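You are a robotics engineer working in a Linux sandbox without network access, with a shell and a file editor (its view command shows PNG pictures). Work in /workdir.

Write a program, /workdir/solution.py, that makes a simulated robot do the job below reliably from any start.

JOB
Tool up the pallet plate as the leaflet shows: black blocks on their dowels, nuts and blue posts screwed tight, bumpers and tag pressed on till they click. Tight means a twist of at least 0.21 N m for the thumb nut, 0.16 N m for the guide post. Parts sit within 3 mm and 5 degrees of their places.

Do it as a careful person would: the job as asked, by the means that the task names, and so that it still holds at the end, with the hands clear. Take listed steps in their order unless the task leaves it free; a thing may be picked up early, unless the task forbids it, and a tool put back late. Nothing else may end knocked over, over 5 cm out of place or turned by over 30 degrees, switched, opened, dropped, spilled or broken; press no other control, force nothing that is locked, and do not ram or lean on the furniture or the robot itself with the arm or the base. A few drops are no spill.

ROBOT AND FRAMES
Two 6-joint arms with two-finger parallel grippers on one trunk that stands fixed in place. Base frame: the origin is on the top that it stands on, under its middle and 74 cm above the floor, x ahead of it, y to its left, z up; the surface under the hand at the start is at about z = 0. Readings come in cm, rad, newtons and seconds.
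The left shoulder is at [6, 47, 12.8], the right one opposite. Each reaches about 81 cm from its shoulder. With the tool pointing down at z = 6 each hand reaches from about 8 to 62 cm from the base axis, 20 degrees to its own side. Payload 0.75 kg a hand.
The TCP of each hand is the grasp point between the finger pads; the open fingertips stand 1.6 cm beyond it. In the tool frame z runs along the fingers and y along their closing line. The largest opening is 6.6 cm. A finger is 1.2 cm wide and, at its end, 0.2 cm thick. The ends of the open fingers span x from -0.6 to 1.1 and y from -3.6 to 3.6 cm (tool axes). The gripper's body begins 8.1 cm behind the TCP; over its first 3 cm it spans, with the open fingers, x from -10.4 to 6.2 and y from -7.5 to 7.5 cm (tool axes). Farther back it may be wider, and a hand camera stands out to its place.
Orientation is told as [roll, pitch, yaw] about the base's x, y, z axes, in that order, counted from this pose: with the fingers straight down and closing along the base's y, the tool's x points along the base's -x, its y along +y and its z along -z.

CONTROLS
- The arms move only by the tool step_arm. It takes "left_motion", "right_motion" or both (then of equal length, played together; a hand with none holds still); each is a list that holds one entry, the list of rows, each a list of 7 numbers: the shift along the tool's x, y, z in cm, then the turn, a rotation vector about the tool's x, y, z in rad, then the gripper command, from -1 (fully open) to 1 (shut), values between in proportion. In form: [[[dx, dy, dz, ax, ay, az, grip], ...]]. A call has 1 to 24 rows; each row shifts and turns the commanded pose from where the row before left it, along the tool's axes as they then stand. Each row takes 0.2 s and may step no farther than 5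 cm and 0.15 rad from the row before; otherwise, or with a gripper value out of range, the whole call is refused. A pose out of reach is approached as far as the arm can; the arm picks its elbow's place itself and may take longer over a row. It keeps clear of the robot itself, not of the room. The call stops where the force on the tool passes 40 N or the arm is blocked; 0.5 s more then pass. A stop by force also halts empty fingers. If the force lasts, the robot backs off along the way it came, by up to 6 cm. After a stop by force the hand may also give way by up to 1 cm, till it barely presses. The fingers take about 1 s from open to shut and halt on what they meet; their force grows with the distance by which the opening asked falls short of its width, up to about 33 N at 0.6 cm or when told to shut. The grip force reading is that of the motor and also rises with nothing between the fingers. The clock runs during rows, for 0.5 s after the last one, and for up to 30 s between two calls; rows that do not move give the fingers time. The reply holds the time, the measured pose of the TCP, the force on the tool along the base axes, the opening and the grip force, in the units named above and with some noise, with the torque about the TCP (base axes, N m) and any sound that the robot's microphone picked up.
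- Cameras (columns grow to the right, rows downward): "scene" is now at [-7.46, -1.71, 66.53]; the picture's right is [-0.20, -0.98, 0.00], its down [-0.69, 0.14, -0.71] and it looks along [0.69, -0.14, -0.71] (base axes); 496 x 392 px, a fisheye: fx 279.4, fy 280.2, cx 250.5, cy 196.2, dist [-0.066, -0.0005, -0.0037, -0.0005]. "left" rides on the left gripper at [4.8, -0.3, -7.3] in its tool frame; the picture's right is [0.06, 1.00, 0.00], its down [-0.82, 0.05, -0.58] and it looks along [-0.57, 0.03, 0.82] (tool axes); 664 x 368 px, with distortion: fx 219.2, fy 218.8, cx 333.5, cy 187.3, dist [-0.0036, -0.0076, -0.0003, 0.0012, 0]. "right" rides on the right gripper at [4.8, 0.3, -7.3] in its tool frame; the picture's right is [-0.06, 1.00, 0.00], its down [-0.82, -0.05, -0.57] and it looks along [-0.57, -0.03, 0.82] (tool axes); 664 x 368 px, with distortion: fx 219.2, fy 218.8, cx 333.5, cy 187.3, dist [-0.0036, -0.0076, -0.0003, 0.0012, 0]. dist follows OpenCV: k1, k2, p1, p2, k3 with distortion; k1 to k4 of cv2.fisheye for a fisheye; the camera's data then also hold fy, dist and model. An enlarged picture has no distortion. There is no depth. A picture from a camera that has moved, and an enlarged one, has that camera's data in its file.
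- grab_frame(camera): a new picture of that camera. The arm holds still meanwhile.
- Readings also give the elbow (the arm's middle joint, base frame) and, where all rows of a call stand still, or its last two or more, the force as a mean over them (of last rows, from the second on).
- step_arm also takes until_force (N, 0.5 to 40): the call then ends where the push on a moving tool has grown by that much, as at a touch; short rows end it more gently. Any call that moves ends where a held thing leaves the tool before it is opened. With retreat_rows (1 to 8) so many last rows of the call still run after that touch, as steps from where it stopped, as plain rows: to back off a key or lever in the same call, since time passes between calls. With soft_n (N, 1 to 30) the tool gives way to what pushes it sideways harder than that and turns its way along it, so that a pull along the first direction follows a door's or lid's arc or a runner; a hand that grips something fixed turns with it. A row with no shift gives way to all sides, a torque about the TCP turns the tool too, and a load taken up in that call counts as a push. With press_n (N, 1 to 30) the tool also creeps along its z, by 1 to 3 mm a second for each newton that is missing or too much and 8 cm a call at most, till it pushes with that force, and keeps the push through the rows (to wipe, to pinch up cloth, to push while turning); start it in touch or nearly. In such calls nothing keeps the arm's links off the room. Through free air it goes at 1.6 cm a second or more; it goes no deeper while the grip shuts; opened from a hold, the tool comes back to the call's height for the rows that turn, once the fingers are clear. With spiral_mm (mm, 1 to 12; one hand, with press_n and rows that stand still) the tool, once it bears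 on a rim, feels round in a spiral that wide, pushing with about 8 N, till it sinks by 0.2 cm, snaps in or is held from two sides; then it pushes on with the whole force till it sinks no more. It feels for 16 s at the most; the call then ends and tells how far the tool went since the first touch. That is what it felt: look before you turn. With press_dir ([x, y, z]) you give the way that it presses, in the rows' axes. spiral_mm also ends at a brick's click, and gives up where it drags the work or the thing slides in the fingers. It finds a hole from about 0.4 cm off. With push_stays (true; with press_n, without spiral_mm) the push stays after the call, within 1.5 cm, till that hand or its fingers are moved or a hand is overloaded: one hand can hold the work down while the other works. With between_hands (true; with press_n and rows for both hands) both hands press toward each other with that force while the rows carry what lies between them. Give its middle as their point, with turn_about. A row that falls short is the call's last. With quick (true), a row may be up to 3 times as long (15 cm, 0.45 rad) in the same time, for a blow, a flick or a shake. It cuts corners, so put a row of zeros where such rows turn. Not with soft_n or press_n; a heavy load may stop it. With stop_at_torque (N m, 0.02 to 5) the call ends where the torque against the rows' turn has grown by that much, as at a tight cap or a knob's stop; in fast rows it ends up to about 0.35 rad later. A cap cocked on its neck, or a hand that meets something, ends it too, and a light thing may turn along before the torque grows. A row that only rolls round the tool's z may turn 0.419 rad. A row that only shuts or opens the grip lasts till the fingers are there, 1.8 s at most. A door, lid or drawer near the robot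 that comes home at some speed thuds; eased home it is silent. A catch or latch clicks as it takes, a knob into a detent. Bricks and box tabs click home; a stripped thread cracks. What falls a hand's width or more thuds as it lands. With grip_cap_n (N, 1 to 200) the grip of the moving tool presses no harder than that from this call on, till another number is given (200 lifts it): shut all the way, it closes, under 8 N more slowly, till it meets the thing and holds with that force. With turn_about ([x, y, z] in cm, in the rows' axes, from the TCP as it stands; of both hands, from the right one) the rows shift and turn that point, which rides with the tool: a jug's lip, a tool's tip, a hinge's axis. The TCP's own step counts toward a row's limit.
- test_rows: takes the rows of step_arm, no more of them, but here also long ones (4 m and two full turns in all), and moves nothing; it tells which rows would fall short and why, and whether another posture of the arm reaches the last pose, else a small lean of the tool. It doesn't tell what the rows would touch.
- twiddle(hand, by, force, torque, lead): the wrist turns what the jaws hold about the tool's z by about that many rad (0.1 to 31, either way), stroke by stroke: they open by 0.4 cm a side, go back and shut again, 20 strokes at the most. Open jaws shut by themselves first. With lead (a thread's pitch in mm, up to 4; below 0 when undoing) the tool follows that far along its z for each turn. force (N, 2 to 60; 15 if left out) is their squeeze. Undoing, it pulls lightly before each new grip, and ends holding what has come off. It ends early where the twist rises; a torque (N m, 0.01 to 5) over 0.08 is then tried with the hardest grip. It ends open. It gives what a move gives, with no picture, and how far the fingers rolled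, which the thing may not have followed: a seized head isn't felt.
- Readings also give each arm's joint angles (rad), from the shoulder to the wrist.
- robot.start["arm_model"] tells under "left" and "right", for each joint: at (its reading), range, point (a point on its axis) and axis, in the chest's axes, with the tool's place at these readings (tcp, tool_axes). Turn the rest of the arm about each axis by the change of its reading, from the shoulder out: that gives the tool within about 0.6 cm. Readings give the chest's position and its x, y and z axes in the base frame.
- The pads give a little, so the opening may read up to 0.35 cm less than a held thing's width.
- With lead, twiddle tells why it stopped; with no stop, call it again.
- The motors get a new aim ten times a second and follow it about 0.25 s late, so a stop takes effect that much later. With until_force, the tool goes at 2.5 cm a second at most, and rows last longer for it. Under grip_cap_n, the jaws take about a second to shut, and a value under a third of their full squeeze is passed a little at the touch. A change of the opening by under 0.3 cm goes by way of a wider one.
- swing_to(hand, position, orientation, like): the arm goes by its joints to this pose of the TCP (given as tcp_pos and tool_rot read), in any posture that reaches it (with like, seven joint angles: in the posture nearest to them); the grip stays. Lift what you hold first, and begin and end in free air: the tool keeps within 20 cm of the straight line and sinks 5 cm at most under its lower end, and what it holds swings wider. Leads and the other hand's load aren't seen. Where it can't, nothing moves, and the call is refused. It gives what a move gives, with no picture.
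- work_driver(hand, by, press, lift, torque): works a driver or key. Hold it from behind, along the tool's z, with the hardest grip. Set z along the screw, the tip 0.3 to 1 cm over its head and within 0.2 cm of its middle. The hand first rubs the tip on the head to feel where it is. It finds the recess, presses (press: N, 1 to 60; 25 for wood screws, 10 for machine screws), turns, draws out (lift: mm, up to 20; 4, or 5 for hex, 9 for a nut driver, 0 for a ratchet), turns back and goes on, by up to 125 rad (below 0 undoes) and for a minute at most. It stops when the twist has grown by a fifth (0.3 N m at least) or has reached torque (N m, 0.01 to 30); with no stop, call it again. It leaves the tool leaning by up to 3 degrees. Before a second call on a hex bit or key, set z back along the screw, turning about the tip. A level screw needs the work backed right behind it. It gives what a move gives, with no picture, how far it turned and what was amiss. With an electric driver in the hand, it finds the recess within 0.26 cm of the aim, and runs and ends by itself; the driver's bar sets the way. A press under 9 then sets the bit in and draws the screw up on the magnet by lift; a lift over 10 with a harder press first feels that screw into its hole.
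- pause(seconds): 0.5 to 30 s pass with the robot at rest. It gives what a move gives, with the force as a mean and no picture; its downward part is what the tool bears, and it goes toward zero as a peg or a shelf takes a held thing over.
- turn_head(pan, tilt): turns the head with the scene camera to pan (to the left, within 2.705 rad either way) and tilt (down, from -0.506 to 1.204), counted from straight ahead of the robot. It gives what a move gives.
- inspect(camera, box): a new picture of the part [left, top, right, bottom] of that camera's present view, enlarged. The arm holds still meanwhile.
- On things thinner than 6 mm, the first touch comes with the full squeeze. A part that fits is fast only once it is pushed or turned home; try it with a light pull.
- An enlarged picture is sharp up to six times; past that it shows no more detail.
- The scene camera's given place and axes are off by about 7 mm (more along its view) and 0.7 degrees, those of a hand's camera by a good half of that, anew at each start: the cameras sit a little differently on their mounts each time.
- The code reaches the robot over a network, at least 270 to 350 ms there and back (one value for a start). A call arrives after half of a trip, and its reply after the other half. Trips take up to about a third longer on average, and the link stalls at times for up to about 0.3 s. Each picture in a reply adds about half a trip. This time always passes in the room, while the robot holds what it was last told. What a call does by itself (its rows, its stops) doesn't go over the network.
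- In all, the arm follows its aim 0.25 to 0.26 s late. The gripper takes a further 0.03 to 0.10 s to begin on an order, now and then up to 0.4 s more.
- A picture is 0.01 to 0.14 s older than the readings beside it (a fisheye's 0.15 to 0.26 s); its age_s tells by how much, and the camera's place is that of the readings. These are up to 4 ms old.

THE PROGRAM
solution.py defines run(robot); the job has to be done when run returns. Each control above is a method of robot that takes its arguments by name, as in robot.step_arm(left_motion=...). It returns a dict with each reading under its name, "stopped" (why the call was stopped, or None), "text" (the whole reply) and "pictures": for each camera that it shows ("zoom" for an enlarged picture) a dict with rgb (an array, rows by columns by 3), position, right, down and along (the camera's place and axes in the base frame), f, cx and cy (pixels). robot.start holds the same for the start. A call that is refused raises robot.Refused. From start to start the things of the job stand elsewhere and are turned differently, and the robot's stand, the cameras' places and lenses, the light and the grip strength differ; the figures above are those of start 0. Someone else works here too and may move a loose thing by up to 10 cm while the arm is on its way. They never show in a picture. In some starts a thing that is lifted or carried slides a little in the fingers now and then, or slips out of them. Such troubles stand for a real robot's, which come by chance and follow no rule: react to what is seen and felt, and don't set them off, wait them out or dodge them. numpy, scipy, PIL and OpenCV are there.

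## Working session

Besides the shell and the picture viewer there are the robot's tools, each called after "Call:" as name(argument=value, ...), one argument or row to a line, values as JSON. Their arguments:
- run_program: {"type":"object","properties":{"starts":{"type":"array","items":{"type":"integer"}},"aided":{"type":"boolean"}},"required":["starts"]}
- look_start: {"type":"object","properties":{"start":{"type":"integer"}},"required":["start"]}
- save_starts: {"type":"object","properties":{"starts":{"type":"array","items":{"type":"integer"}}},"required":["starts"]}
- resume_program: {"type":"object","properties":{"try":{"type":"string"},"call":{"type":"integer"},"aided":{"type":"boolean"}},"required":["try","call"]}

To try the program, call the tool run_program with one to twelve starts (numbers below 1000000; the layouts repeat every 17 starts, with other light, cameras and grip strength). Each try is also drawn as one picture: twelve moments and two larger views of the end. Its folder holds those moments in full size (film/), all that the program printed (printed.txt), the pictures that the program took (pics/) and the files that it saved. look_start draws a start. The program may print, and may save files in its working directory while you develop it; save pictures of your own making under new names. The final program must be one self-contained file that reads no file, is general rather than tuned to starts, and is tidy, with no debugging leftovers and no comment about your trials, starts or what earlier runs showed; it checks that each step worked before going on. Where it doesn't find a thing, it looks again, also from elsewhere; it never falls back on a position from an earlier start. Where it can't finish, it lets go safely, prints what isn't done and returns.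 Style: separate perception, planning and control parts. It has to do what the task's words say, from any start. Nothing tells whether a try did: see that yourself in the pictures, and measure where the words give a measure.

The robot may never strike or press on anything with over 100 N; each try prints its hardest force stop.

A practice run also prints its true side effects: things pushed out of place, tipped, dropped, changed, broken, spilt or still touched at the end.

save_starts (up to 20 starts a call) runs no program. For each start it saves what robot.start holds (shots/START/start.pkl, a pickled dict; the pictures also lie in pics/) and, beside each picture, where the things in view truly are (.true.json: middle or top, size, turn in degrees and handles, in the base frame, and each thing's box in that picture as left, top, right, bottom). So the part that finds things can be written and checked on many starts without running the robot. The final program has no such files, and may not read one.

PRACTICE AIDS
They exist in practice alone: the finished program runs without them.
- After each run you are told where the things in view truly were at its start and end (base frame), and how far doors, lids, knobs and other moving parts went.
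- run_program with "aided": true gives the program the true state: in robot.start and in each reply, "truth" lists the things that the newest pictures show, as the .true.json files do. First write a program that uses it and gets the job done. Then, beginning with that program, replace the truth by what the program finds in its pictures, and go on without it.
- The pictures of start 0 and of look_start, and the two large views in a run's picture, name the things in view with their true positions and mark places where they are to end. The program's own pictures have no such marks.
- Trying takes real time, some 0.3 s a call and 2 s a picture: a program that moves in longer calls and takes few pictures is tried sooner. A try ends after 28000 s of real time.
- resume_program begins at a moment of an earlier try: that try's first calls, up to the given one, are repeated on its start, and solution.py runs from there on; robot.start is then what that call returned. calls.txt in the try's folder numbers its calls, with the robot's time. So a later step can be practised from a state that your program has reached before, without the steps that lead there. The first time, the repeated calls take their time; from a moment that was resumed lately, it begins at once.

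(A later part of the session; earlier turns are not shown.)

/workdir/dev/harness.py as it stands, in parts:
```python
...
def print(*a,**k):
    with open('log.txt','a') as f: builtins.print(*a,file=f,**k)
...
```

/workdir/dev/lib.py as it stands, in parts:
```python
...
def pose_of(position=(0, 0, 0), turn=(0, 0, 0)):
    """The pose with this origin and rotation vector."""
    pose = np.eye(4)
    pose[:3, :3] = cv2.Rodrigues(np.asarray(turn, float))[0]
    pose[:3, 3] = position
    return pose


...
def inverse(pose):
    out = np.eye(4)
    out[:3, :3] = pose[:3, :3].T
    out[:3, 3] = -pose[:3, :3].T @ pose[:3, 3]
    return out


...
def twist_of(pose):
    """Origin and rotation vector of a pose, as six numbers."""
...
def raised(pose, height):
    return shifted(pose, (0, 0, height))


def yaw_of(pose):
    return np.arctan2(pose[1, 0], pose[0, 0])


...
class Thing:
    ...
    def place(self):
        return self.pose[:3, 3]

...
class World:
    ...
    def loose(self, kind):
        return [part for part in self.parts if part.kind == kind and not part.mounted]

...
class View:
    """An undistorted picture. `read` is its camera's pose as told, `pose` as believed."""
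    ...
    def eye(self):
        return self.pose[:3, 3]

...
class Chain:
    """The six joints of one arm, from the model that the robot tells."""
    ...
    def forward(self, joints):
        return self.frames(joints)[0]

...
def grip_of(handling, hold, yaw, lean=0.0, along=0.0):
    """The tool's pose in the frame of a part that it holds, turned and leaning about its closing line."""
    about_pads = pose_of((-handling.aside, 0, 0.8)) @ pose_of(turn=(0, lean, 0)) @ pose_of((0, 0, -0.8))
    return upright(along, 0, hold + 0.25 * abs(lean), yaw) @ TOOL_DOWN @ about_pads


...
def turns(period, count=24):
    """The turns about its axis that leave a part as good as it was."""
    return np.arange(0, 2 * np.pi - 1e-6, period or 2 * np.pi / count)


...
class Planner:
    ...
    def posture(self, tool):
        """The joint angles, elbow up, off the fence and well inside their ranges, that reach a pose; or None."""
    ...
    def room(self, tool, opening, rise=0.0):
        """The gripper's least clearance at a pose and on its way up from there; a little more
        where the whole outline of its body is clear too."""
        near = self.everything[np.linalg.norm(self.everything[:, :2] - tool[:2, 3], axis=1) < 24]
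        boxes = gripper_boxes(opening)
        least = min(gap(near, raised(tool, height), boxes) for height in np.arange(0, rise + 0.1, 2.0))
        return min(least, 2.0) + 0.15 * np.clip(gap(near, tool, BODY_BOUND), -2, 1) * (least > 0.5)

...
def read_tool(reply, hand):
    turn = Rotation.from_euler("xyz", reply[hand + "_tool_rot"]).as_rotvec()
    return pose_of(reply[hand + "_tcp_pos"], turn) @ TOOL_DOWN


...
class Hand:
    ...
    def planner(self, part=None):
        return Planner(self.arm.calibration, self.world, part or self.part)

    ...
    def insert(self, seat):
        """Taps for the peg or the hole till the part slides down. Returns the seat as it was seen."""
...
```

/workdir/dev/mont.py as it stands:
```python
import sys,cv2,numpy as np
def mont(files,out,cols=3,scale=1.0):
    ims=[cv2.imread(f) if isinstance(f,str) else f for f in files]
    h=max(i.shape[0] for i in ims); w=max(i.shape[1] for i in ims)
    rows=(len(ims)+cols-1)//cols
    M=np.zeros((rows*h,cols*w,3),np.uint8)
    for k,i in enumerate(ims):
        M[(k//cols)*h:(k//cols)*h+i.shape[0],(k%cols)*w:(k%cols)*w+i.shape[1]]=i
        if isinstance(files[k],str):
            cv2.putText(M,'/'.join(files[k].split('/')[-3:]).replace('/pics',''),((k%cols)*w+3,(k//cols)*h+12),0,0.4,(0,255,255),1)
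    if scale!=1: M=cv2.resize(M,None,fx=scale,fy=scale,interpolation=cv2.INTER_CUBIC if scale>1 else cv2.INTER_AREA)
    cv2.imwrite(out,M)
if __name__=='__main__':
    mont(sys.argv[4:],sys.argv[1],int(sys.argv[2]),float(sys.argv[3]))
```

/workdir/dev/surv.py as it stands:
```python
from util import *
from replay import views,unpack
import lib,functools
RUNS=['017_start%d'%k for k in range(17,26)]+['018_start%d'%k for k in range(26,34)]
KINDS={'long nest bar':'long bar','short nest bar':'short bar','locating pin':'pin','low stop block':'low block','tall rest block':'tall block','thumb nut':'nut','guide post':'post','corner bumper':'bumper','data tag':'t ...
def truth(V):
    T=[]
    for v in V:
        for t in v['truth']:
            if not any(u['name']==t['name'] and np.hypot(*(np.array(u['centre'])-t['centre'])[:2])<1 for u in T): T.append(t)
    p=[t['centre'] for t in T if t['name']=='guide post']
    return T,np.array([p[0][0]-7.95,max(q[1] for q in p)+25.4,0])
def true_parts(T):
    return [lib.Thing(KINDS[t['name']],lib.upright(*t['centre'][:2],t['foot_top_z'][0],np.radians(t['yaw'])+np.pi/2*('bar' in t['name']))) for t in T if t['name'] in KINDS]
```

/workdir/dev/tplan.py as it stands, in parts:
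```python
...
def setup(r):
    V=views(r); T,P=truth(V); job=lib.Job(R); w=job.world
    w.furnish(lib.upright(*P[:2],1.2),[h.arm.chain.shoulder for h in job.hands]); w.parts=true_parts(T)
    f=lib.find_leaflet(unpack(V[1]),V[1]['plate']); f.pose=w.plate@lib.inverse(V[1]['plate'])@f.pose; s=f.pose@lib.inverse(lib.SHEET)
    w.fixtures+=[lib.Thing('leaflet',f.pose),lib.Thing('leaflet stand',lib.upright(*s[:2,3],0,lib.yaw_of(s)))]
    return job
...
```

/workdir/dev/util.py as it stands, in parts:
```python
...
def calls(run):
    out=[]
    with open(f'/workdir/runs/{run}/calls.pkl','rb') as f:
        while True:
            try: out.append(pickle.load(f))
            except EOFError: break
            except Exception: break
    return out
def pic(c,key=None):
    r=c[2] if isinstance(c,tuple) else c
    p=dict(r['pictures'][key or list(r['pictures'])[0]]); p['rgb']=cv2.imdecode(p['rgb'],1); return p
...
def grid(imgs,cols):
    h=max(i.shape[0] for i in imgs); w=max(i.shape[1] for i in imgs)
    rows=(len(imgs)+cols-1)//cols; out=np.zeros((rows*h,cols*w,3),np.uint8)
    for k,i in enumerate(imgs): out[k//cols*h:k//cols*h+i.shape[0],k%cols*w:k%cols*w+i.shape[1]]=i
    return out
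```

```bash
cd /workdir; cat > dev/t2.py <<'E'
import sys; sys.path.insert(0,'dev')
from util import *
import lib
run,hand,name,t0,t1=sys.argv[1],sys.argv[2],sys.argv[3],float(sys.argv[4]),float(sys.argv[5])
C=calls(run); st=C[0][2]
v=lib.View(pic(st,hand)); mount=lib.inverse(lib.read_tool(st,hand))@v.read
t=0
for i,(n,kw,r) in enumerate(C):
    t=r.get('t',t)
    if not t0<=t<=t1: continue
    if hand+'_tcp_pos' in r: T=lib.read_tool(r,hand)
    elif 'zoom' in r.get('pictures',{}): T=lib.View(pic(r,'zoom')).read@lib.inverse(mount)
    else: continue
    tr=[(x['centre'],x['tilt']) for x in r.get('truth',[]) if name in x['name'] and np.hypot(*(np.array(x['centre'][:2])-T[:2,3]))<6]
    print(i,n,t,T[:3,3],np.degrees(lib.twist_of(T@lib.TOOL_DOWN)[3:]).round(2),r.get(hand+'_contact_force'),tr if n=='inspect' else '')
E
python3 dev/t2.py 020_start0 left tag 103 122; python3 dev/t2.py 020_start0 left tag 195 205
```

```text
64 swing_to 103.3 [22.02 -4.39  5.77] [   4.09    3.08 -164.09] [-0.4, 2.7, -0.8] 
65 step_arm 104.9 [22.   -4.37  4.56] [   4.08    3.16 -164.2 ] [0.3, -2.2, 3.9] 
66 step_arm 106.0 [22.14 -4.28  4.23] [   4.66    3.23 -164.24] [0.1, 0.5, 3.3] 
67 step_arm 107.1 [22.15 -4.29  4.  ] [   4.67    3.15 -164.24] [0.4, 1.5, 2.4] 
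68 step_arm 108.2 [22.12 -4.34  3.83] [   4.51    3.13 -164.19] [1.0, -1.1, 3.5] 
69 step_arm 109.2 [22.12 -4.35  3.61] [   4.57    3.22 -164.13] [0.5, -1.6, 3.7] 
70 step_arm 110.2 [22.12 -4.33  3.56] [   4.11    2.91 -163.98] [2.9, -10.3, 9.8] 
71 inspect 110.2 [22.343 -4.291  3.557] [   4.02    2.81 -163.97] None [([21.9, -4.7, 2.5], 0)]
72 step_arm 112.6 [22.14 -4.29  4.34] [   4.02    3.49 -163.85] [-0.6, -0.5, -5.8] 
73 swing_to 113.7 [22.21 -4.16  5.37] [   4.43    4.13 -163.81] [1.5, 0.0, -5.0] 
74 step_arm 115.4 [22.27 -4.23  4.61] [   4.6     3.57 -163.83] [1.2, -2.0, 3.6] 
75 step_arm 116.4 [22.09 -4.29  4.34] [   3.86    3.47 -163.8 ] [1.2, -2.1, 3.5] 
76 step_arm 117.5 [22.12 -4.35  4.1 ] [   3.86    3.47 -163.8 ] [0.6, -1.2, 3.4] 
77 step_arm 118.6 [22.06 -4.26  3.73] [   3.83    3.63 -163.79] [1.7, -3.7, 2.8] 
78 step_arm 119.6 [22.06 -4.27  3.59] [   3.83    3.63 -163.79] [-0.4, 0.6, 6.0] 
79 step_arm 120.7 [22.07 -4.29  3.58] [   3.83    3.63 -163.79] [0.8, 1.0, 8.2] 
80 inspect 120.7 [22.289 -4.262  3.551] [   3.82    3.51 -163.83] None [([21.8, -4.6, 2.5], 0)]
144 step_arm 195.6 [21.97 -4.45  3.7 ] [   4.34    2.6  -164.39] [0.9, -2.1, 3.4] 
145 step_arm 196.6 [21.95 -4.48  3.53] [   4.35    2.52 -164.39] [1.3, -1.4, 3.2] 
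146 step_arm 197.7 [21.86 -4.43  3.34] [   4.35    2.52 -164.39] [0.0, -1.2, 4.7] 
147 step_arm 198.7 [21.85 -4.37  2.98] [   4.35    2.51 -164.5 ] [1.1, -3.1, 4.6] 
148 step_arm 199.7 [21.86 -4.37  2.87] [   4.37    2.35 -164.39] [3.0, -7.0, 10.5] 
149 inspect 199.7 [22.072 -4.323  2.877] [   4.31    2.35 -164.45] None [([21.6, -4.7, 1.8], 1)]
150 step_arm 201.8 [21.85 -4.37  2.87] [   4.42    1.95 -164.29] [-3.0, 14.0, 17.5] 
151 step_arm 203.0 [21.96 -4.83  2.69] [   4.66    0.22 -164.33] [-0.3, 3.6, 11.8] 
152 step_arm 204.9 [21.7  -4.09  3.99] [   4.      4.9  -164.02] [0.4, -0.5, -5.1] 
153 inspect 204.9 [21.95  -4.062  3.999] [   3.88    4.97 -164.05] None [([21.6, -4.7, 1.8], 0)]
```

```bash
cd /workdir; cat > dev/t3.py <<'E'
import sys; sys.path.insert(0,'dev')
from util import *
import lib
for run in sys.argv[1:]:
  C=calls(run); st=C[0][2]
  for hand in ('left','right'):
    v=lib.View(pic(st,hand)); mount=lib.inverse(lib.read_tool(st,hand))@v.read
    D=[]
    for i,(n,kw,r) in enumerate(C):
        if hand+'_tcp_pos' in r: T=lib.read_tool(r,hand); t=r['t']
        elif kw.get('camera')==hand:
            p=dict(r['pictures']['zoom']); p['rgb']=np.zeros((2,2,3),np.uint8)
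            T2=lib.View(p).read@lib.inverse(mount); d=lib.twist_of(lib.inverse(T)@T2)
            D.append(np.r_[t,T[:3,3],np.degrees(lib.yaw_of(T@lib.TOOL_DOWN)),(T2-T)[:3,3]*10,d[:3]*10,np.degrees(d[3:])])
    D=np.array(D); print(run,hand,'median',np.median(D[:,5:],0).round(2),'sd',D[:,5:].std(0).round(2))
    if run==sys.argv[1] and hand=='left': print(D[::6].round(1))
E
python3 dev/t3.py 020_start0 020_start1 020_start2 020_start3
```

```text
020_start0 left median [ 0.83  0.61 -0.05  0.9   0.53  0.2  -0.01  0.01  0.03] sd [0.81 0.76 0.39 0.72 0.75 0.35 0.04 0.05 0.07]
[[  33.5   27.     3.6   17.    -0.2   -0.1    0.    -0.3    0.1    0.     0.3   -0.     0.1    0. ]
 [  76.6   39.    38.1   13.7  -14.4    0.2    0.3   -0.7   -0.1    0.3    0.8   -0.     0.     0. ]
 [  98.7   18.7   -5.2    5.7 -164.1    2.4    0.1   -0.     2.4    0.5    0.2   -0.    -0.     0. ]
 [ 154.8   21.1   -8.2    5.8 -163.9    2.3    0.3    0.2    2.3    0.4   -0.     0.    -0.     0. ]
 [ 199.7   21.9   -4.4    2.9 -164.5    2.1    0.5    0.1    2.2    0.1    0.     0.    -0.     0.1]
 [ 293.9   40.6   15.3    6.3   45.1    0.5   -0.8   -0.2    0.3   -0.9    0.1   -0.     0.1    0. ]
 [ 391.6   15.8    5.    11.9    0.6   -0.2    0.6   -1.2    0.3    0.5    1.3   -0.2    0.1   -0.1]
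 [ 427.8   21.8   12.5    2.9  -75.     0.8    1.2   -0.1    1.     1.1    0.2    0.1    0.     0.1]
 [ 568.9   34.4   12.     8.1    0.1    0.1    0.4   -0.3   -0.1    0.3    0.3   -0.     0.1    0. ]
 [ 602.7   27.5   28.9   13.8  176.5    1.6    0.7   -0.1    1.6   -0.7    0.2   -0.    -0.     0.4]
 [ 650.4   30.2    0.1    3.2    0.4   -0.     0.3   -0.2    0.     0.3    0.3   -0.     0.     0.1]
 [ 679.6   30.     4.5    8.6  -89.2    1.6    0.8    0.2    0.8    1.6   -0.1   -0.    -0.1    0.1]
 [ 797.8   30.     7.6    5.4   97.3    1.    -1.1   -0.     1.2   -0.8    0.    -0.1   -0.     0.1]
 [ 829.4   32.8   -1.6    8.6  -29.1   -0.1    0.8   -0.3    0.5    0.6    0.3   -0.     0.     0. ]
 [ 936.7   12.9   33.2   14.2  -57.2    0.5    1.4    0.2    0.9    1.2    0.2    0.1    0.     0.1]
 [ 958.7   24.7    4.4    8.7  -87.4    1.2    0.6    0.4    0.7    1.3   -0.     0.    -0.     0. ]
 [1015.3   22.     5.1    8.9  -88.2    1.2    1.     0.2    1.     1.2    0.2    0.1    0.     0.1]
 [1056.3   24.8    7.     6.8  -88.1    1.2    1.     0.1    0.9    1.3    0.3   -0.    -0.1    0.1]
 [1097.9   24.7    6.9    5.2  -88.3    0.8    1.3    0.6    1.4    0.9   -0.2    0.     0.    -0. ]
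 [1137.3   34.8    4.1    8.3   31.8    0.2   -0.2    0.5    0.2   -0.2   -0.5   -0.     0.     0. ]]
020_start0 right median [ 0.52 -0.43 -0.01  0.43 -0.48 -0.02 -0.08 -0.04  0.06] sd [0.61 0.54 0.54 0.59 0.49 0.54 0.07 0.07 0.07]
020_start1 left median [ 0.86 -0.69  0.15 -0.61  1.21 -0.23 -0.   -0.04 -0.01] sd [0.8  1.04 0.28 0.6  0.84 0.28 0.07 0.04 0.11]
020_start1 right median [-0.48 -0.4  -0.15  0.69  0.27  0.16 -0.03  0.02  0.02] sd [0.37 0.54 0.38 0.46 0.45 0.39 0.04 0.06 0.05]
020_start2 left median [-0.08 -0.84  0.12 -0.77 -0.14 -0.1  -0.12 -0.02 -0.09] sd [0.67 0.66 0.32 0.61 0.63 0.31 0.08 0.08 0.07]
020_start2 right median [-0.57 -0.02 -0.09 -0.06  0.62  0.07 -0.1  -0.03 -0.07] sd [0.49 0.54 0.37 0.53 0.43 0.37 0.05 0.07 0.09]
020_start3 left median [ 0.33 -0.02 -0.21 -0.11  0.22  0.21  0.05  0.07  0.04] sd [0.53 0.57 0.35 0.62 0.58 0.34 0.06 0.09 0.07]
020_start3 right median [ 0.11 -0.43  0.02  0.36 -0.32 -0.01 -0.02 -0.02 -0.01] sd [0.41 0.38 0.47 0.47 0.34 0.48 0.06 0.07 0.05]
```

```bash
cd /workdir; cat > dev/t3.py <<'E'
import sys; sys.path.insert(0,'dev')
from util import *
import lib
for run in sys.argv[1:]:
  C=calls(run); st=C[0][2]
  for hand in ('left','right'):
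    A=[];b=[];info=[]; prevn=None
    ch=lib.Chain(st['arm_model'][hand],lib.pose_of(st['chest position'])); fk=[]
    for i,(n,kw,r) in enumerate(C):
        if hand+'_tcp_pos' in r:
            T=lib.read_tool(r,hand); t=r['t']; last=(n,len(kw.get(hand+'_motion',[[]])[0])); k=0
            F=ch.forward(np.array(r[hand+'_joint angles'])[ch.JOINTS]); fk.append(np.r_[(T-F)[:3,3]*10,lib.yaw_of(T@lib.TOOL_DOWN)])
        elif kw.get('camera')==hand:
            p=r['pictures']['zoom']; A.append(np.c_[np.eye(3),T[:3,:3]]); b.append(np.array(p['position'])-T[:3,3]); info.append((last[0]=='swing_to',last[1],k)); k+=1
    A=np.array(A);b=np.array(b);info=np.array(info)
    x=np.linalg.lstsq(np.vstack([A.reshape(-1,6),0.3*np.eye(6)[2:3]]),np.r_[b.ravel(),0],rcond=None)[0]; res=(b-A@x)*10
    print(run,hand,'B mm',(x[:3]*10).round(2),'mount',x[3:].round(2),'rms',res.std(0).round(2),'| 1row',res[(info[:,1]==1)].std(0).round(2),'long',res[info[:,1]>3].std(0).round(2),'swing',res[info[:,0]==1].std(0).round(2),'max',np.abs(res).max(0).round(1))
    fk=np.array(fk); print('    tcp-FK',fk[:,:3].mean(0).round(2),fk[:,:3].std(0).round(2))
E
python3 dev/t3.py 020_start0 020_start1 020_start2 020_start3
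```

```text
020_start0 left B mm [ 1.14  0.11 -0.42] mount [ 4.77 -0.28 -7.33] rms [0.22 0.22 0.32] | 1row [0.17 0.17 0.24] long [0.23 0.23 0.36] swing [0.27 0.34 0.23] max [0.7 0.6 1. ]
    tcp-FK [-0.16 -0.11  0.2 ] [0.26 0.24 0.29]
020_start0 right B mm [ 0.78  0.04 -0.97] mount [ 4.77  0.29 -7.32] rms [0.32 0.16 0.51] | 1row [0.17 0.1  0.95] long [0.33 0.13 0.47] swing [0.36 0.33 0.09] max [1.  0.6 2.7]
    tcp-FK [-0.17 -0.34  0.16] [0.22 0.25 0.22]
020_start1 left B mm [-0.03 -1.09 -0.03] mount [ 4.77 -0.28 -7.28] rms [0.25 0.28 0.27] | 1row [0.14 0.15 0.15] long [0.26 0.29 0.3 ] swing [0.28 0.32 0.18] max [0.6 0.8 0.7]
    tcp-FK [0.03 0.04 0.1 ] [0.27 0.24 0.31]
020_start1 right B mm [ 0.03 -0.7  -0.61] mount [ 4.77  0.29 -7.28] rms [0.26 0.33 0.35] | 1row [0. 0. 0.] long [0.22 0.3  0.41] swing [0.38 0.44 0.12] max [0.9 1.  1.2]
    tcp-FK [ 0.06 -0.04  0.12] [0.18 0.18 0.21]
020_start2 left B mm [-0.56 -0.54  0.45] mount [ 4.78 -0.28 -7.25] rms [0.22 0.23 0.3 ] | 1row [0.16 0.13 0.18] long [0.23 0.25 0.31] swing [0.25 0.24 0.26] max [0.6 0.7 0.8]
    tcp-FK [-0.01  0.09 -0.03] [0.23 0.27 0.27]
020_start2 right B mm [-0.4  -0.39 -0.29] mount [ 4.77  0.29 -7.28] rms [0.24 0.29 0.35] | 1row [0.28 0.26 0.52] long [0.22 0.28 0.3 ] swing [0.23 0.38 0.15] max [0.8 1.3 2.2]
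    tcp-FK [ 0.   -0.05 -0.12] [0.24 0.25 0.24]
020_start3 left B mm [ 0.59 -0.72 -0.77] mount [ 4.78 -0.28 -7.37] rms [0.19 0.26 0.31] | 1row [0.15 0.15 0.17] long [0.2  0.28 0.35] swing [0.23 0.18 0.14] max [0.5 0.8 1.7]
    tcp-FK [ 0.1   0.05 -0.27] [0.25 0.2  0.3 ]
020_start3 right B mm [ 0.45 -0.39 -0.62] mount [ 4.77  0.29 -7.31] rms [0.21 0.26 0.46] | 1row [0.13 0.17 0.69] long [0.23 0.26 0.35] swing [0.11 0.25 0.1 ] max [0.5 0.9 3.6]
    tcp-FK [-0.05  0.12 -0.21] [0.22 0.21 0.26]
```

```bash
cd /workdir; for s in 1 2 3; do echo "=== $s"; grep -E "^==|tap |tighten|not mounted|REFUSED|stopped|seated|left the" runs/020_start$s/log.txt | cut -c1-130 | awk '/^==/{printf "\n%s %s:",$2,$3;next} /tap /{printf " %s",substr($0,index($0,"at ["));next} /seated/{printf " seated %s",$4;next} {printf " {%s}",$0}'; echo; done; grep -n -A28 "== tag" runs/020_start1/log.txt | cut -c1-150 | tail -22
```

```text
=== 1

tag [21.957: at [ 0.4 -2.3  3.7] seated 0.75 seated 0.80 {The tag is not mounted yet: it is not seen in its place.} at [-0.2 -4.3  4.6] at [-0.4 -1.5  4.5] at [-0.3 -2.5  4.5] seated 0.78
bumper [38.377: at [ 0.5  0.9 -0.6] seated 0.75
bumper [21.477: at [0.6 0.1 0.1] seated 0.78
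bumper [: at [-1.6 -0.2 -1.8] seated 0.73
bumper [: {The bumper is not mounted yet: no hand can take it.} {The bumper is not mounted yet: no hand can take it.} {The bumper is not mounted yet: no hand can take it.} {The bumper is not mounted yet: no hand can take it.} {The bumper is not mounted yet: no hand can take it.} {The bumper is not mounted yet: no hand can take it.} {The bumper is not mounted yet: no hand can take it.} {The bumper is not mounted yet: no hand can take it.}
=== 2

tag [16.954: at [-1.4 -0.9  7. ] at [-1.1 -1.9  7.3] at [-0.6 -1.5  7.6] at [-1.5 -3.5  7.4] at [-0.1 -2.4  7.4] at [-2.  -1.7  7.8] at [ 0.3 -0.9  1. ] seated 0.78
bumper [33.401: at [0.3 0.6 1.5] seated 0.64
bumper [16.501: at [ 0.5 -0.1 -1.2] seated 0.77
bumper [: at [-0.5  0.2 -0.4] seated 0.64
bumper [: at [-1.  -0.3 -0.2] seated 0.62
long bar: at [ 0.4  0.1 35.6] at [-0.   0.2 35.4] at [-0.4  0.6  1.9] seated 0.78
short bar: at [-1.4 -2.2 35.6] at [-1.4 -2.4 35.8] at [-1.7 -0.8 35.5] at [0.5 0.  0.7] seated 0.76
nut [24.935: at [ 0.2 -0.6  7.6] {   [460 step_arm t=727.8]  stopped in row 7: the torque grew by the amount asked; RESET} {   tighten [ 0.   -0.02  0.13  0.22  0.31] idle 0.14 [ 0.1 -0.2  2.3] 2.62} seated 0.65
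nut [24.913: at [ 0.7 -0.3  7.8] {   [513 step_arm t=869.0]  stopped in row 3: the torque grew by the amount asked; RESET} {   tighten [0.   0.03 0.24 0.45] idle 0.13 [ 0.1 -0.1  1.9] 2.61} seated 0.66
pin [19.385: at [ 0.3 -0.6  0.5] seated 0.72
pin [29.313: at [0.7 0.6 1.1] seated 0.62
low block: at [-0.8 -0.1 -0.7] seated 0.77
low block: at [-0.5 -0.4 -0.5] seated 0.82
tall block: at [-0.5 -0.   8.6] at [-0.5  0.   9. ] at [-0.4  0.2  1.6] seated 0.53
post [28.207: at [-1.7 -0.8 14.6] at [ 0.2 -0.1  5.6] {   [750 step_arm t=1253.1]  stopped in row 4: the torque grew by the amount asked; RESET} {   tighten [0.   0.35] idle 0.12 [0.  0.2 1.5] 2.82} seated 0.75
post [21.567: at [-0.7  0.3  4.5] {   [795 step_arm t=1358.5]  stopped in row 24: the torque grew by the amount asked; RESET} {   tighten [0.   0.27] idle 0.14500000000000002 [-0.1 -0.1  0.5] 2.81} seated 0.77
=== 3

tag [22.072: at [-0.  -0.8  0.6] seated 0.76
bumper [38.464: at [-0.5 -2.1  1.1] seated 0.71 seated 0.70
bumper [21.564: {The bumper is not mounted yet: it is not where it was seen.} at [ 1.4 -3.  12.2] at [ 0.  -0.2  0.6] seated 0.88
bumper [: at [-0.2 -0.1  0.9] seated 0.72
bumper [: at [ 0.2 -0.   1.2] seated 0.66
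long bar: at [ 0.5  0.5 35.2] at [-0.4  0.7  2.3] at [-0.3  0.3  2.4] at [ 0.3  0.8 11.9] at [-0.1  0.8  2.1] at [ 1.  -1.4  0.5] seated 0.77
short bar: at [-0.6  0.   0.7] seated 0.73
nut [30.015: at [ 0.6 -0.4  7.5] {   [483 step_arm t=783.4]  stopped in row 7: the torque grew by the amount asked; RESET} {   tighten [0.  0.2 0.3] idle 0.14 [ 0.4 -1.4  0.7] 2.65} seated 0.54
nut [30.016: at [ 0.4 -0.5  8.4] {   [536 step_arm t=918.1]  stopped in row 3: the torque grew by the amount asked; RESET} {   tighten [0.   0.36] idle 0.12 [-0.2 -0.6  2.1] 2.61} seated 0.57
pin [24.465: at [ 0.8  0.1 16.1] at [ 0.9  0.6 16.2] at [ 2.2  0.1 15.9] at [ 0.2  0.1 16.4] at [ 2.6  0.1 16.1] at [ 2.7 -0.8 15.1] at [ 2.3  0.1 15.1] at [ 0.7 -0.7 -0.9] seated 0.62
pin [34.416: at [ 0.7 -0.3  1.9] seated 0.54
low block: at [-0.   0.   0.8] seated 0.82
low block: at [ 0.3 -0.1 -0.1] seated 0.72
tall block: at [0.1 0.4 2. ] at [ 0.6  0.9 10.3] at [-0.1 -0.1 11.5] at [-0.3 -1.9 12.1] at [ 0.1  0.1 10. ] at [-0.3 -0.9 10.2] at [-1.7  1.8 12.1] at [-0.2 -0.8  9.8] at [-0.2 -1.1  2.3] at [-0.3  1.  11.8] at [ 1.6 -0.5 11.8] at [ 0.9 -0.4 11.4] at [-0.4 -0.2 10.7] at [-0.5  1.3 11.8] at [-0.3 -0.4 10.6] at [ 0.4  1.1 12.3] at [ 2.6  0.5 12.1] at [-0.8  0.1  2.4] at [-0.7 -0.1 10.5] at [ 2.3  1.4 12. ] {The tall block is not mounted yet: it does not go onto its seat.} at [ 0.9 -0.6 11.7] at [ 0.9  0.3 11.7] at [-0.4 -0.7  1.6] seated 0.54
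post [33.337: at [0.1 0.2 5.7] {   [1026 step_arm t=1627.5]  stopped in row 4: the torque grew by the amount asked; RESET} {   tighten [0.   0.32] idle 0.12 [-0.1 -0.   0.5] 2.85} seated 0.80
post [26.697: at [-0.5  0.5  5.6] {   [1071 step_arm t=1735.2]  stopped in row 23: the torque grew by the amount asked; RESET} {   tighten [0.   0.53] idle 0.15 [0.1 0.1 0.4] 2.82} seated 0.79
102-     grasp [ 0.372 -0.092  1.844] [1.1 0.2] 2.87
103-  #18 held tag score 0.74 n 126 moved [ 0.1  0.  -2.4] [-0.2 -0.5  0. ]
104-     grasp [ 0.379 -0.091  2.081] [ 0.6 -0.1] 2.86
105-  #19 plate score 0.30 n 203 moved [-0.1  0.2  2.9] [ 0.  -0.   0.2]
106-  #20 target score 0.15 n 74 moved [ 0.1  0.8 -0. ] [-0.  0. -0.]
107-      sink [ 0.2 -1.1 15.1] [ 0.5 -0.1 11.9] [ 0.2 -0.5 10. ] [ 0.2 -0.2  7.6] [0.  0.1 7. ] F 9.2 t 127.1
108-  #21 held tag score 0.67 n 126 moved [-0.2  0.  -0.2] [ 0.1  0.4 -0. ]
109-     grasp [ 0.364 -0.098  2.099] [1.  0.1] 2.86
110-   tap 0 aim [0. 0.] 0.0 at [ 0.4 -2.3  3.7]
111-      sink [-1.   1.5 14.6] [-0.3 -0.8 12.7] [ 0.5 -0.5 10.2] [0.2 0.7 8.3] [ 0.9 -0.4  7.5] F 5.6 t 140.1
112-      sink [ 0.7  0.8 15.6] [ 0.6  1.2 12.3] [-1.1  0.2  9.3] [-0.8 -0.5  7.3] [ 0.2 -1.7  6.5] F 5.5 t 150.1
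113-   [103 step_arm t=151.5]  heard: snap
114-  #22 seated score 0.75 n 153 moved [ 1.5  1.2 -3.1] [0.4 0.6 0. ]
115-  #23 seated score 0.80 n 145 moved [ 1.2  0.9 -3. ] [-0.1  0.2  0. ]
116-The tag is not mounted yet: it is not seen in its place.
117-     track tag 0.64 [-0.1  0.4]
118-     track pin 0.55 [0.4 1. ]
119-  #25 measure tag score 0.65 n 144 moved [ 0.8 -1.2 -5.1] [-0. -0. -0.]
120-   plan left 2.95 1.87
121-  #26 measure tag score 0.75 n 159 moved [ 0.9 -0.2 -1.1] [-0.   0.1 -0. ]
122-      sink [-1.1  0.2  8.4] [-0.7  1.6  2.8] [ 1.  -1.5  2.7] [-0.3 -0.3  0.1] F 2.3 t 176.9
123-   [122 step_arm t=180.1]  heard: pop
```

```bash
cd /workdir; (python3 dev/tplan.py 18 19 20 21 22 23 24 25 > /tmp/pa.txt 2>&1 &  python3 dev/tplan.py 26 27 28 29 30 31 32 33 > /tmp/pb.txt 2>&1; wait); cat /tmp/pa.txt /tmp/pb.txt | sed -e 's/nut: seat room0.4 | //g; s/ | post: \[way bad0 wall4.0 top2[45]\]//g; s/ foot9.0//g; s/ lean0.00//g; s/bumper: seat room0.4 | //; s/pin: seat room0.1 | //g'; sed -n 1,60p runs/020_start1/log.txt | grep -v "      ?" | cut -c1-200 | tail -32
```

```text
18 50s bumper: RELAY r(17,-28) room2.1->(14,0) | bumper: RELAY r(7,-26) room2.1 foot8.1->(14,0) | bumper: r(44,-21) room0.4 | low block: r(29,-33) room1.4 lean0.55
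19 52s bumper: l(39,-2) room2.0 lean0.55 | bumper: RELAY r(28,-46) room2.1 foot8.9->(18,-4) | bumper: r(22,-22) room0.6 seat room0.4 | bumper: r(40,-28) room0.4 | short bar: l(48,42) room0.7 lean0.30 | nut: seat room0.3 | pin: seat room0.1
20 39s bumper: RELAY r(11,-30) room2.1 foot2.0->(14,0) | bumper: r(19,-42) room2.1 foot1.4 lean0.30 | low block: r(31,-23) room1.3 lean0.30
21 51s bumper: RELAY r(25,-26) room2.1->(14,6) | bumper: RELAY r(20,-32) room2.1 foot2.9 lean0.30->(14,6) | bumper: r(12,-36) room1.1 foot-0.3 lean0.30 | low block: r(10,-1) room2.1 lean0.55
22 51s bumper: RELAY r(21,-36) room2.1 foot5.0->(14,0) | bumper: RELAY r(44,-49) room2.1->(14,0) | bumper: r(37,-34) room1.9 lean0.30 | pin: seat room0.1
23 47s bumper: l(44,-10) room1.6 lean0.55 | bumper: RELAY r(22,-26) room2.1->(14,0) | bumper: r(42,-35) room0.5 | long bar: l(23,50) room2.1 foot1.6 lean0.30 | nut: RELAY l(61,30) room2.1 lean0.55->(12,0) seat room0.3 | tall block: [way bad0 wall4.0 top25]
24 47s tag: l(16,38) room1.8 foot1.2 lean0.30 | bumper: RELAY r(31,-57) room2.1->(14,0) | bumper: RELAY r(20,-36) room2.1 foot4.6->(14,0) | bumper: r(51,-23) room1.4 lean0.55 | long bar: l(36,19) room1.4 lean0.30 | low block: r(34,-45) room2.1 lean0.30
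25 60s bumper: RELAY r(6,-30) room2.1 foot3.1->(10,4) [way bad0 wall0.5 top5] [way bad0 wall0.7 top14] l(10,4) room0.6 [way bad0 wall0.7 top9] | bumper: RELAY r(31,-51) room2.1->(10,4) [way bad0 wall0.7 top16] [way bad0 wall0.7 top14] l(10,4) room0.6 [way bad0 wall0.7 top7] | bumper: seat room-0.1 | bumper: r(39,-15) room0.6 | nut: NOLOOK [way bad0 wall0.3 top9] l(4,-10) room0.5 seat room0.4 [way bad0 wall-0.7 top9] | nut: RELAY l(11,36) room1.0 foot0.3 lean0.30->(10,4) [way bad0 wall0.7 top14] r(10,4) room0.5 seat room0.4 [way bad0 wall0.7 top9] | low block: r(37,-44) room2.1 lean0.30 | low block: r(40,-34) room0.4 lean0.30
26 48s tag: l(16,38) room1.3 foot1.3 lean0.30 | bumper: RELAY r(28,-58) room2.1->(14,0) | bumper: RELAY r(23,-34) room2.1 foot5.8->(14,0) | bumper: r(16,-38) room2.1 foot1.4 lean0.55 | short bar: l(8,30) room2.1 foot0.7 lean0.30 | nut: seat room0.3 | nut: seat room0.3 | pin: l(46,-3) room2.1 lean0.30 seat room0.2 | low block: r(47,-31) room0.3 | low block: r(9,-34) room0.3 foot-0.4 lean0.30
27 54s bumper: RELAY r(23,-54) room2.1 foot3.1->(14,-2) | bumper: RELAY r(23,-49) room2.1 foot3.4->(14,-2) | bumper: seat room-0.1 | nut: seat room0.3 | nut: RELAY l(8,2) room2.1 lean0.55->(12,0) seat room0.4 | pin: l(43,-4) room2.1 lean0.30 seat room0.2 | low block: r(30,-36) room2.1 foot6.8 lean0.55 | tall block: r(43,-27) room2.0 lean0.55
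28 40s bumper: l(15,-12) room2.1 lean0.30 | bumper: l(19,-20) room2.1 lean0.55 | bumper: r(14,-37) room1.9 foot0.9 lean0.30 | bumper: r(43,-30) room1.1 lean0.55 | nut: seat room0.3 | pin: seat room0.1
29 57s tag: NOLOOK [way bad0 wall0.7 top28] [way bad0 wall0.2 top6] | bumper: RELAY r(20,-39) room2.1 foot2.8->(14,0) | bumper: RELAY r(26,-43) room2.1 foot4.5->(14,0) | bumper: r(18,-43) room1.2 foot0.1 lean0.30 | bumper: r(43,-25) room0.4 | pin: seat room0.1
30 53s bumper: RELAY r(13,-32) room2.1 foot2.7->(14,0) | bumper: RELAY r(25,-20) room2.1->(14,0) | nut: seat room0.3 | low block: l(6,10) room2.1 lean0.55 | tall block: [way bad0 wall4.0 top26]
31 56s bumper: RELAY r(53,-31) room2.1->(16,2) | bumper: RELAY r(20,-31) room2.1 foot7.5->(16,2) | bumper: r(5,-22) room0.6 seat room0.4 | bumper: r(20,-48) room0.9 foot0.6 | short bar: [way bad0 wall0.7 top13] l(10,3) room0.5 lean0.55 | low block: r(34,-44) room2.1 lean0.55
32 53s bumper: RELAY r(9,-23) room2.1->(12,10) l(12,10) room0.6 | bumper: RELAY r(24,-37) room2.1 foot5.1->(12,10) l(12,10) room0.6 | bumper: r(19,-45) room2.1 foot1.5 lean0.55 | bumper: r(53,-23) room1.1 lean0.30 | pin: seat room0.1
33 45s bumper: NOLOOK [way bad0 wall0.3 top7] l(0,-10) room0.3 [way bad0 wall-0.2 top8] | bumper: RELAY r(24,-21) room2.1->(14,0) | bumper: r(32,-23) room2.1 lean0.55 | bumper: r(48,-36) room0.6 | long bar: l(43,15) room0.5 | low block: r(21,-46) room2.1 foot1.2 lean0.30 | tall block: [way bad0 wall4.0 top25]
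plate (np.float64(0.72), 374, array([28.697,  0.317,  3.158,  0.008,  0.   , -0.001]))
fingers [ 5.148 -0.818 -7.803] 0.64
station (np.float64(0.74), 362)
station (np.float64(0.75), 385)
station (np.float64(0.72), 339)
station (np.float64(0.75), 289)
station (np.float64(0.67), 248)
fingers [ 4.47   0.497 -7.389] 0.87
station (np.float64(0.73), 306)
station (np.float64(0.74), 361)
station (np.float64(0.8), 218)
station (np.float64(0.7), 272)
```

```bash
cd /workdir; grep -n "track\|measure" runs/020_start1/log.txt | tail -22; cat > dev/t1.py <<'E'
from tplan import *
job=setup(RUNS[1]); w=job.world
part=[p for p in w.loose('bumper') if abs(p.place[0]-43.9)<1][0]
print([(t.kind,t.place.round(1)) for t in w.fixtures])
h=job.hands[1]; pl=h.planner(part)
for lean in (0,-0.3,0.3,-0.55,0.55):
    row=[]
    for yaw in lib.turns(0,12):
        g=lib.grip_of(part.handling,2.05,yaw-lib.yaw_of(part.pose),lean); t=part.pose@g
        row.append('%5.1f%s'%(pl.room(t,4,6),' ' if pl.posture(t) is not None and pl.posture(lib.raised(t,3.5)) is not None else 'x'))
    print('%5.2f'%lean,*row)
E
cd dev; python3 t1.py
```

```text
121:  #26 measure tag score 0.75 n 159 moved [ 0.9 -0.2 -1.1] [-0.   0.1 -0. ]
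147:     track bumper 0.86 [-0.2  0.2]
148:     track bumper 0.8 [0.1 0.1]
149:  #36 measure bumper score 0.88 n 164 moved [ 0.1  0.4 -0.8] [ 0.  -0.1 -0. ]
151:  #37 measure bumper score 0.71 n 177 moved [-0.4  0.   1. ] [ 0.1 -0.1 -0. ]
158:     track bumper 0.82 [0.  0.2]
159:     track nut 0.56 [0.7 1. ]
160:     track pin 0.68 [0.1 0.1]
161:  #41 measure bumper score 0.82 n 164 moved [ 0.3 -0.4 -1. ] [-0. -0. -0.]
163:  #42 measure bumper score 0.69 n 177 moved [0.2 0.3 1. ] [ 0. -0.  0.]
178:     track bumper 0.83 [0.1 0. ]
179:     track low block 0.8 [0.4 0.8]
180:  #50 measure bumper score 0.90 n 164 moved [-0.1  0.4 -0.8] [ 0.1 -0.1 -0. ]
182:  #51 measure bumper score 0.75 n 177 moved [-0.2 -0.4  1.1] [ 0.2  0.  -0. ]
189:     track bumper 0.8 [-0.   0.2]
190:     track nut 0.54 [-0. -0.]
191:     track pin 0.63 [-0. -0.]
192:  #55 measure bumper score 0.81 n 164 moved [ 0.4 -0.4 -1.1] [-0. -0. -0.]
194:  #56 measure bumper score 0.69 n 177 moved [0.4 0.7 1.1] [-0.  -0.1  0. ]
209:     track bumper 0.77 [-0. -0.]
210:  #64 measure bumper score 0.84 n 163 moved [ 0.4  0.3 -1.2] [ 0.1 -0.  -0. ]
212:  #65 measure bumper score 0.77 n 176 moved [-0.8 -0.   0.9] [ 0.1 -0.1  0. ]
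[('plate', array([29.6,  0. ,  0. ])), ('post holder', array([ 37.5, -29. ,   0. ])), ('pin holder', array([39., 31.,  0.])), ('stock', array([66. , 47.6,  0. ])), ('back wall', array([73.6,  0. ,  0. ])), ('fence', array([29.6, 67. ,  0. ])), ('arm foot', array([ 6., 47.,  0.])), ('arm foot', array([  6., -47.,   0.])), ('trunk', array([0., 0., 0.])), ('leaflet', array([55.9,  1.4, 14.1])), ('leaflet stand', array([48.3,  1.7,  0. ]))]
 0.00  -1.3   -0.4    0.3   -0.4   -1.3   -1.2   -0.3   -3.2x  -1.4   -1.0   -1.3   -1.2 
-0.30  -2.0   -2.1   -1.8   -2.5   -1.1   -0.1   -0.3   -0.9x  -1.0   -0.1   -0.7   -2.0 
 0.30  -1.8   -2.5   -1.0    0.0   -0.6   -2.0   -2.5   -3.2x  -2.7   -2.6   -1.0   -0.5 
-0.55  -2.9   -4.2   -2.9   -2.3   -0.0   -2.0   -2.0   -1.8x  -1.4   -0.2    0.5   -1.8 
 0.55  -2.5   -3.2   -2.3    0.0    0.4   -1.5   -2.9   -4.3   -3.1   -2.1    0.3   -1.7 
```

```bash
cd /workdir; grep -h " plate score\| target score" runs/020_start?/log.txt | awk '{print $2,$4}' | sort | awk '{a[$1]=a[$1]" "$2} END{for(k in a) print k,a[k]}'; python3 - <<'E'
import cv2,sys; sys.path.insert(0,'dev')
from util import *
fs=['runs/020_start1/fit019.jpg','runs/020_start1/fit020.jpg','runs/020_start1/fit068.jpg','runs/020_start1/fit069.jpg']
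cv2.imwrite('view/a.png',grid([cv2.imread(f) for f in fs],2))
E
```

```text
target  0.00 0.00 0.00 0.00 0.00 0.00 0.15 0.17 0.21 0.24 0.24 0.27 0.29 0.43 0.43 0.45 0.45 0.45 0.46 0.46 0.46 0.47 0.47 0.47 0.47 0.48 0.48 0.52 0.54 0.55 0.55 0.58 0.58 0.59 0.59 0.60 0.60 0.61 0.61 0.61 0.62 0.62 0.62 0.62 0.62 0.63 0.64 0.66 0.68 0.68 0.70 0.72 0.72 0.72 0.75 0.75 0.76 0.76 0.83 0.85 0.86 0.89 0.91
plate  0.20 0.24 0.24 0.27 0.30 0.31 0.35 0.35 0.37 0.38 0.42 0.43 0.44 0.45 0.45 0.46 0.47 0.50 0.52 0.54 0.55 0.55 0.55 0.55 0.55 0.56 0.56 0.57 0.57 0.57 0.57 0.57 0.57 0.58 0.58 0.60 0.60 0.60 0.60 0.60 0.61 0.61 0.61 0.62 0.62 0.62 0.63 0.63 0.63 0.63 0.64 0.64 0.67 0.67 0.67 0.68 0.69 0.69 0.69 0.71 0.72 0.73 0.85
```

View /workdir/view/a.png

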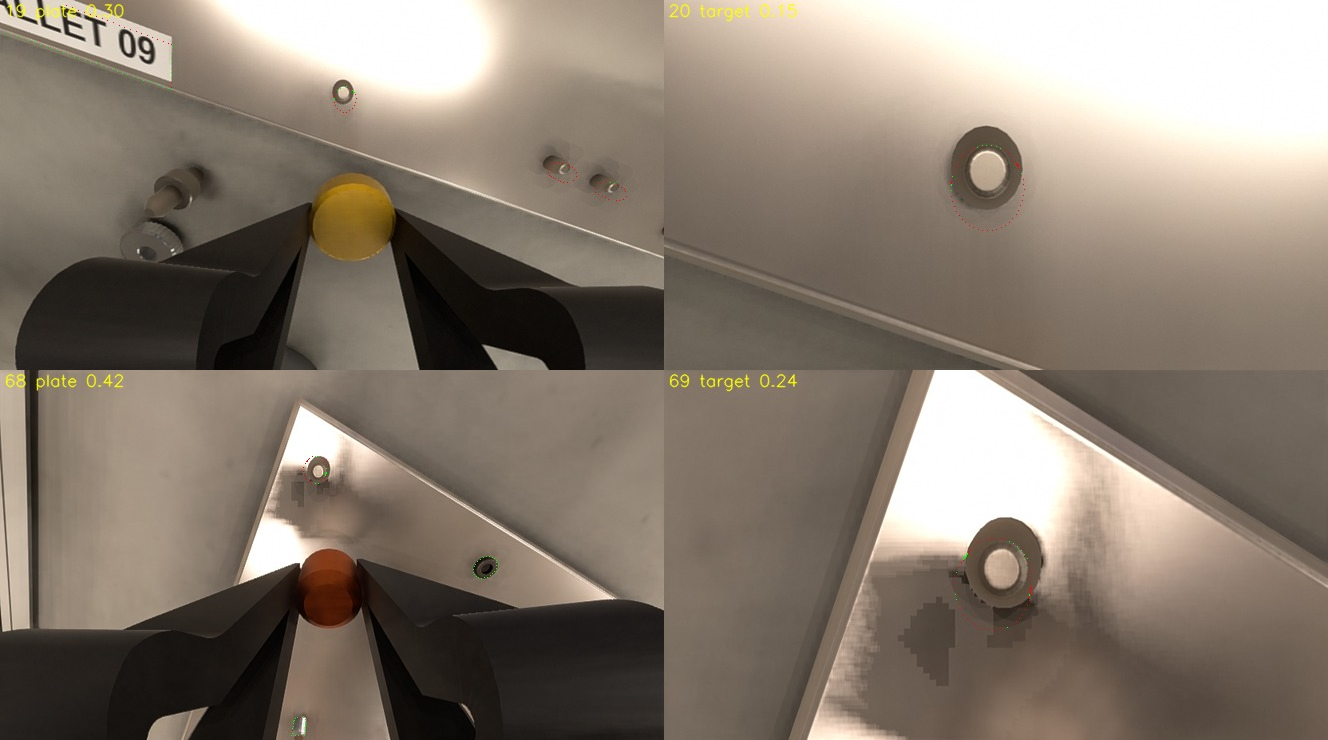

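```bash
cd /workdir; for s in 0 1 2 3; do awk -v s=$s '/^==/{k=$2" "$3} / plate score/{p=$0} / target score/{ split(p,a," "); if ($4<0.44 || a[4]<0.4) print s,k,p,"|",$0}' runs/020_start$s/log.txt | cut -c1-190; done
```

```text
0 tag [22.235   #13 plate score 0.38 n 204 moved [0.7 0.9 0.5] [0.4 0.1 0.5] |   #14 target score 0.83 n 74 moved [ 0.7 -0.  -0.1] [-0.  0. -0.]
0 bumper [38.595   #38 plate score 0.20 n 136 moved [ 0.  -0.3  1. ] [-0.1 -0.1  0. ] |   #39 target score 0.27 n 102 moved [ 0.6  0.3 -0. ] [ 0. -0. -0.]
0 pin [24.605   #119 plate score 0.71 n 811 moved [0.8 0.  0.2] [ 0.4 -0.1  0.1] |   #120 target score 0.00 n 0 moved [0. 0. 0.] [ 0. -0.  0.]
0 pin [24.605   #127 plate score 0.62 n 849 moved [1.1 0.2 0.7] [0.4 0.1 0.2] |   #128 target score 0.43 n 48 moved [-0.1 -0.   0. ] [ 0. -0. -0.]
0 pin [24.605   #135 plate score 0.67 n 871 moved [ 0.5 -0.2  0.2] [ 0.5 -0.2  0.1] |   #136 target score 0.00 n 0 moved [ 0.  0. -0.] [-0.  0. -0.]
1 tag [21.957   #19 plate score 0.30 n 203 moved [-0.1  0.2  2.9] [ 0.  -0.   0.2] |   #20 target score 0.15 n 74 moved [ 0.1  0.8 -0. ] [-0.  0. -0.]
1 tag [21.957   #29 plate score 0.27 n 205 moved [0.3 0.2 2.1] [0.3 0.  0.1] |   #30 target score 0.21 n 74 moved [-0.2 -0.1  0. ] [-0. -0.  0.]
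1 bumper [21.477   #59 plate score 0.37 n 211 moved [-0.2  0.   3.2] [-0.1  0.1  0.4] |   #60 target score 0.86 n 102 moved [ 1.2  0.4 -0.1] [-0. -0. -0.]
1 bumper [   #68 plate score 0.42 n 182 moved [0.4 0.3 2. ] [-0.2  0.1  0.3] |   #69 target score 0.24 n 102 moved [-1.2  1.7 -0. ] [-0. -0.  0.]
2 tag [16.954   #13 plate score 0.24 n 199 moved [-0.7 -0.5 -0.5] [-0.1 -0.   0. ] |   #14 target score 0.17 n 74 moved [-0.6  0.5 -0. ] [-0. -0.  0.]
2 bumper [33.401   #31 plate score 0.35 n 181 moved [ 0.3 -0.4 -0.9] [ 0.  -0.1  0. ] |   #32 target score 0.62 n 134 moved [ 0.1 -0.5  0.2] [ 0. -0.  0.]
2 bumper [   #54 plate score 0.31 n 187 moved [-0.2 -0.1  1.6] [-0.3  0.   0.3] |   #55 target score 0.58 n 102 moved [-1.5 -0.6  0.1] [0. 0. 0.]
2 pin [29.313   #125 plate score 0.44 n 437 moved [-0.2  0.9 -0.8] [-0.5  0.1 -0. ] |   #126 target score 0.00 n 0 moved [-0. -0. -0.] [-0. -0. -0.]
2 low block   #134 plate score 0.45 n 375 moved [-0.7 -0.1  0. ] [ 0.2 -0.1  0.1] |   #135 target score 0.29 n 184 moved [-0.  0. -0.] [ 0.  0. -0.]
3 bumper [38.464   #22 plate score 0.24 n 136 moved [ 0.7  0.4 -0.7] [ 0.   0.1 -0. ] |   #23 target score 0.24 n 102 moved [ 0.3 -0.2 -0. ] [0. 0. 0.]
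3 bumper [21.564   #49 plate score 0.35 n 261 moved [ 0.1 -0.5  1.2] [ 0.1 -0.1 -0.6] |   #50 target score 0.63 n 96 moved [ 0.8 -2.1 -0.1] [-0.  0. -0.]
3 pin [24.465   #127 plate score 0.57 n 648 moved [ 0.7 -0.3  0.3] [0.2 0.1 0.1] |   #128 target score 0.00 n 0 moved [0. 0. 0.] [-0. -0.  0.]
3 pin [34.416   #146 plate score 0.64 n 527 moved [-0.6 -0.2  0. ] [ 0.  -0.1  0. ] |   #147 target score 0.00 n 0 moved [-0.  0. -0.] [-0.  0. -0.]
3 tall block   #173 plate score 0.55 n 206 moved [-0.5  0.5 -0.6] [ 0.1 -0.1  0.1] |   #174 target score 0.43 n 72 moved [-0.3 -0.7 -0. ] [ 0. -0.  0.]
3 post [33.337   #224 plate score 0.54 n 976 moved [-0.2 -0.2 -0.4] [ 0.  -0.1  0.1] |   #225 target score 0.00 n 0 moved [ 0. -0.  0.] [-0.  0.  0.]
```

```bash
cd /workdir; python3 - <<'E'
import cv2,sys; sys.path.insert(0,'dev')
from util import *
fs=['0/fit119','0/fit120','0/fit128','0/fit038','0/fit039','3/fit224','3/fit225','3/fit173','3/fit174']
cv2.imwrite('view/a.png',grid([cv2.resize(cv2.imread('runs/020_start'+f+'.jpg'),None,fx=.7,fy=.7,interpolation=cv2.INTER_AREA) for f in fs],3))
E
```

```text
(no output)
```

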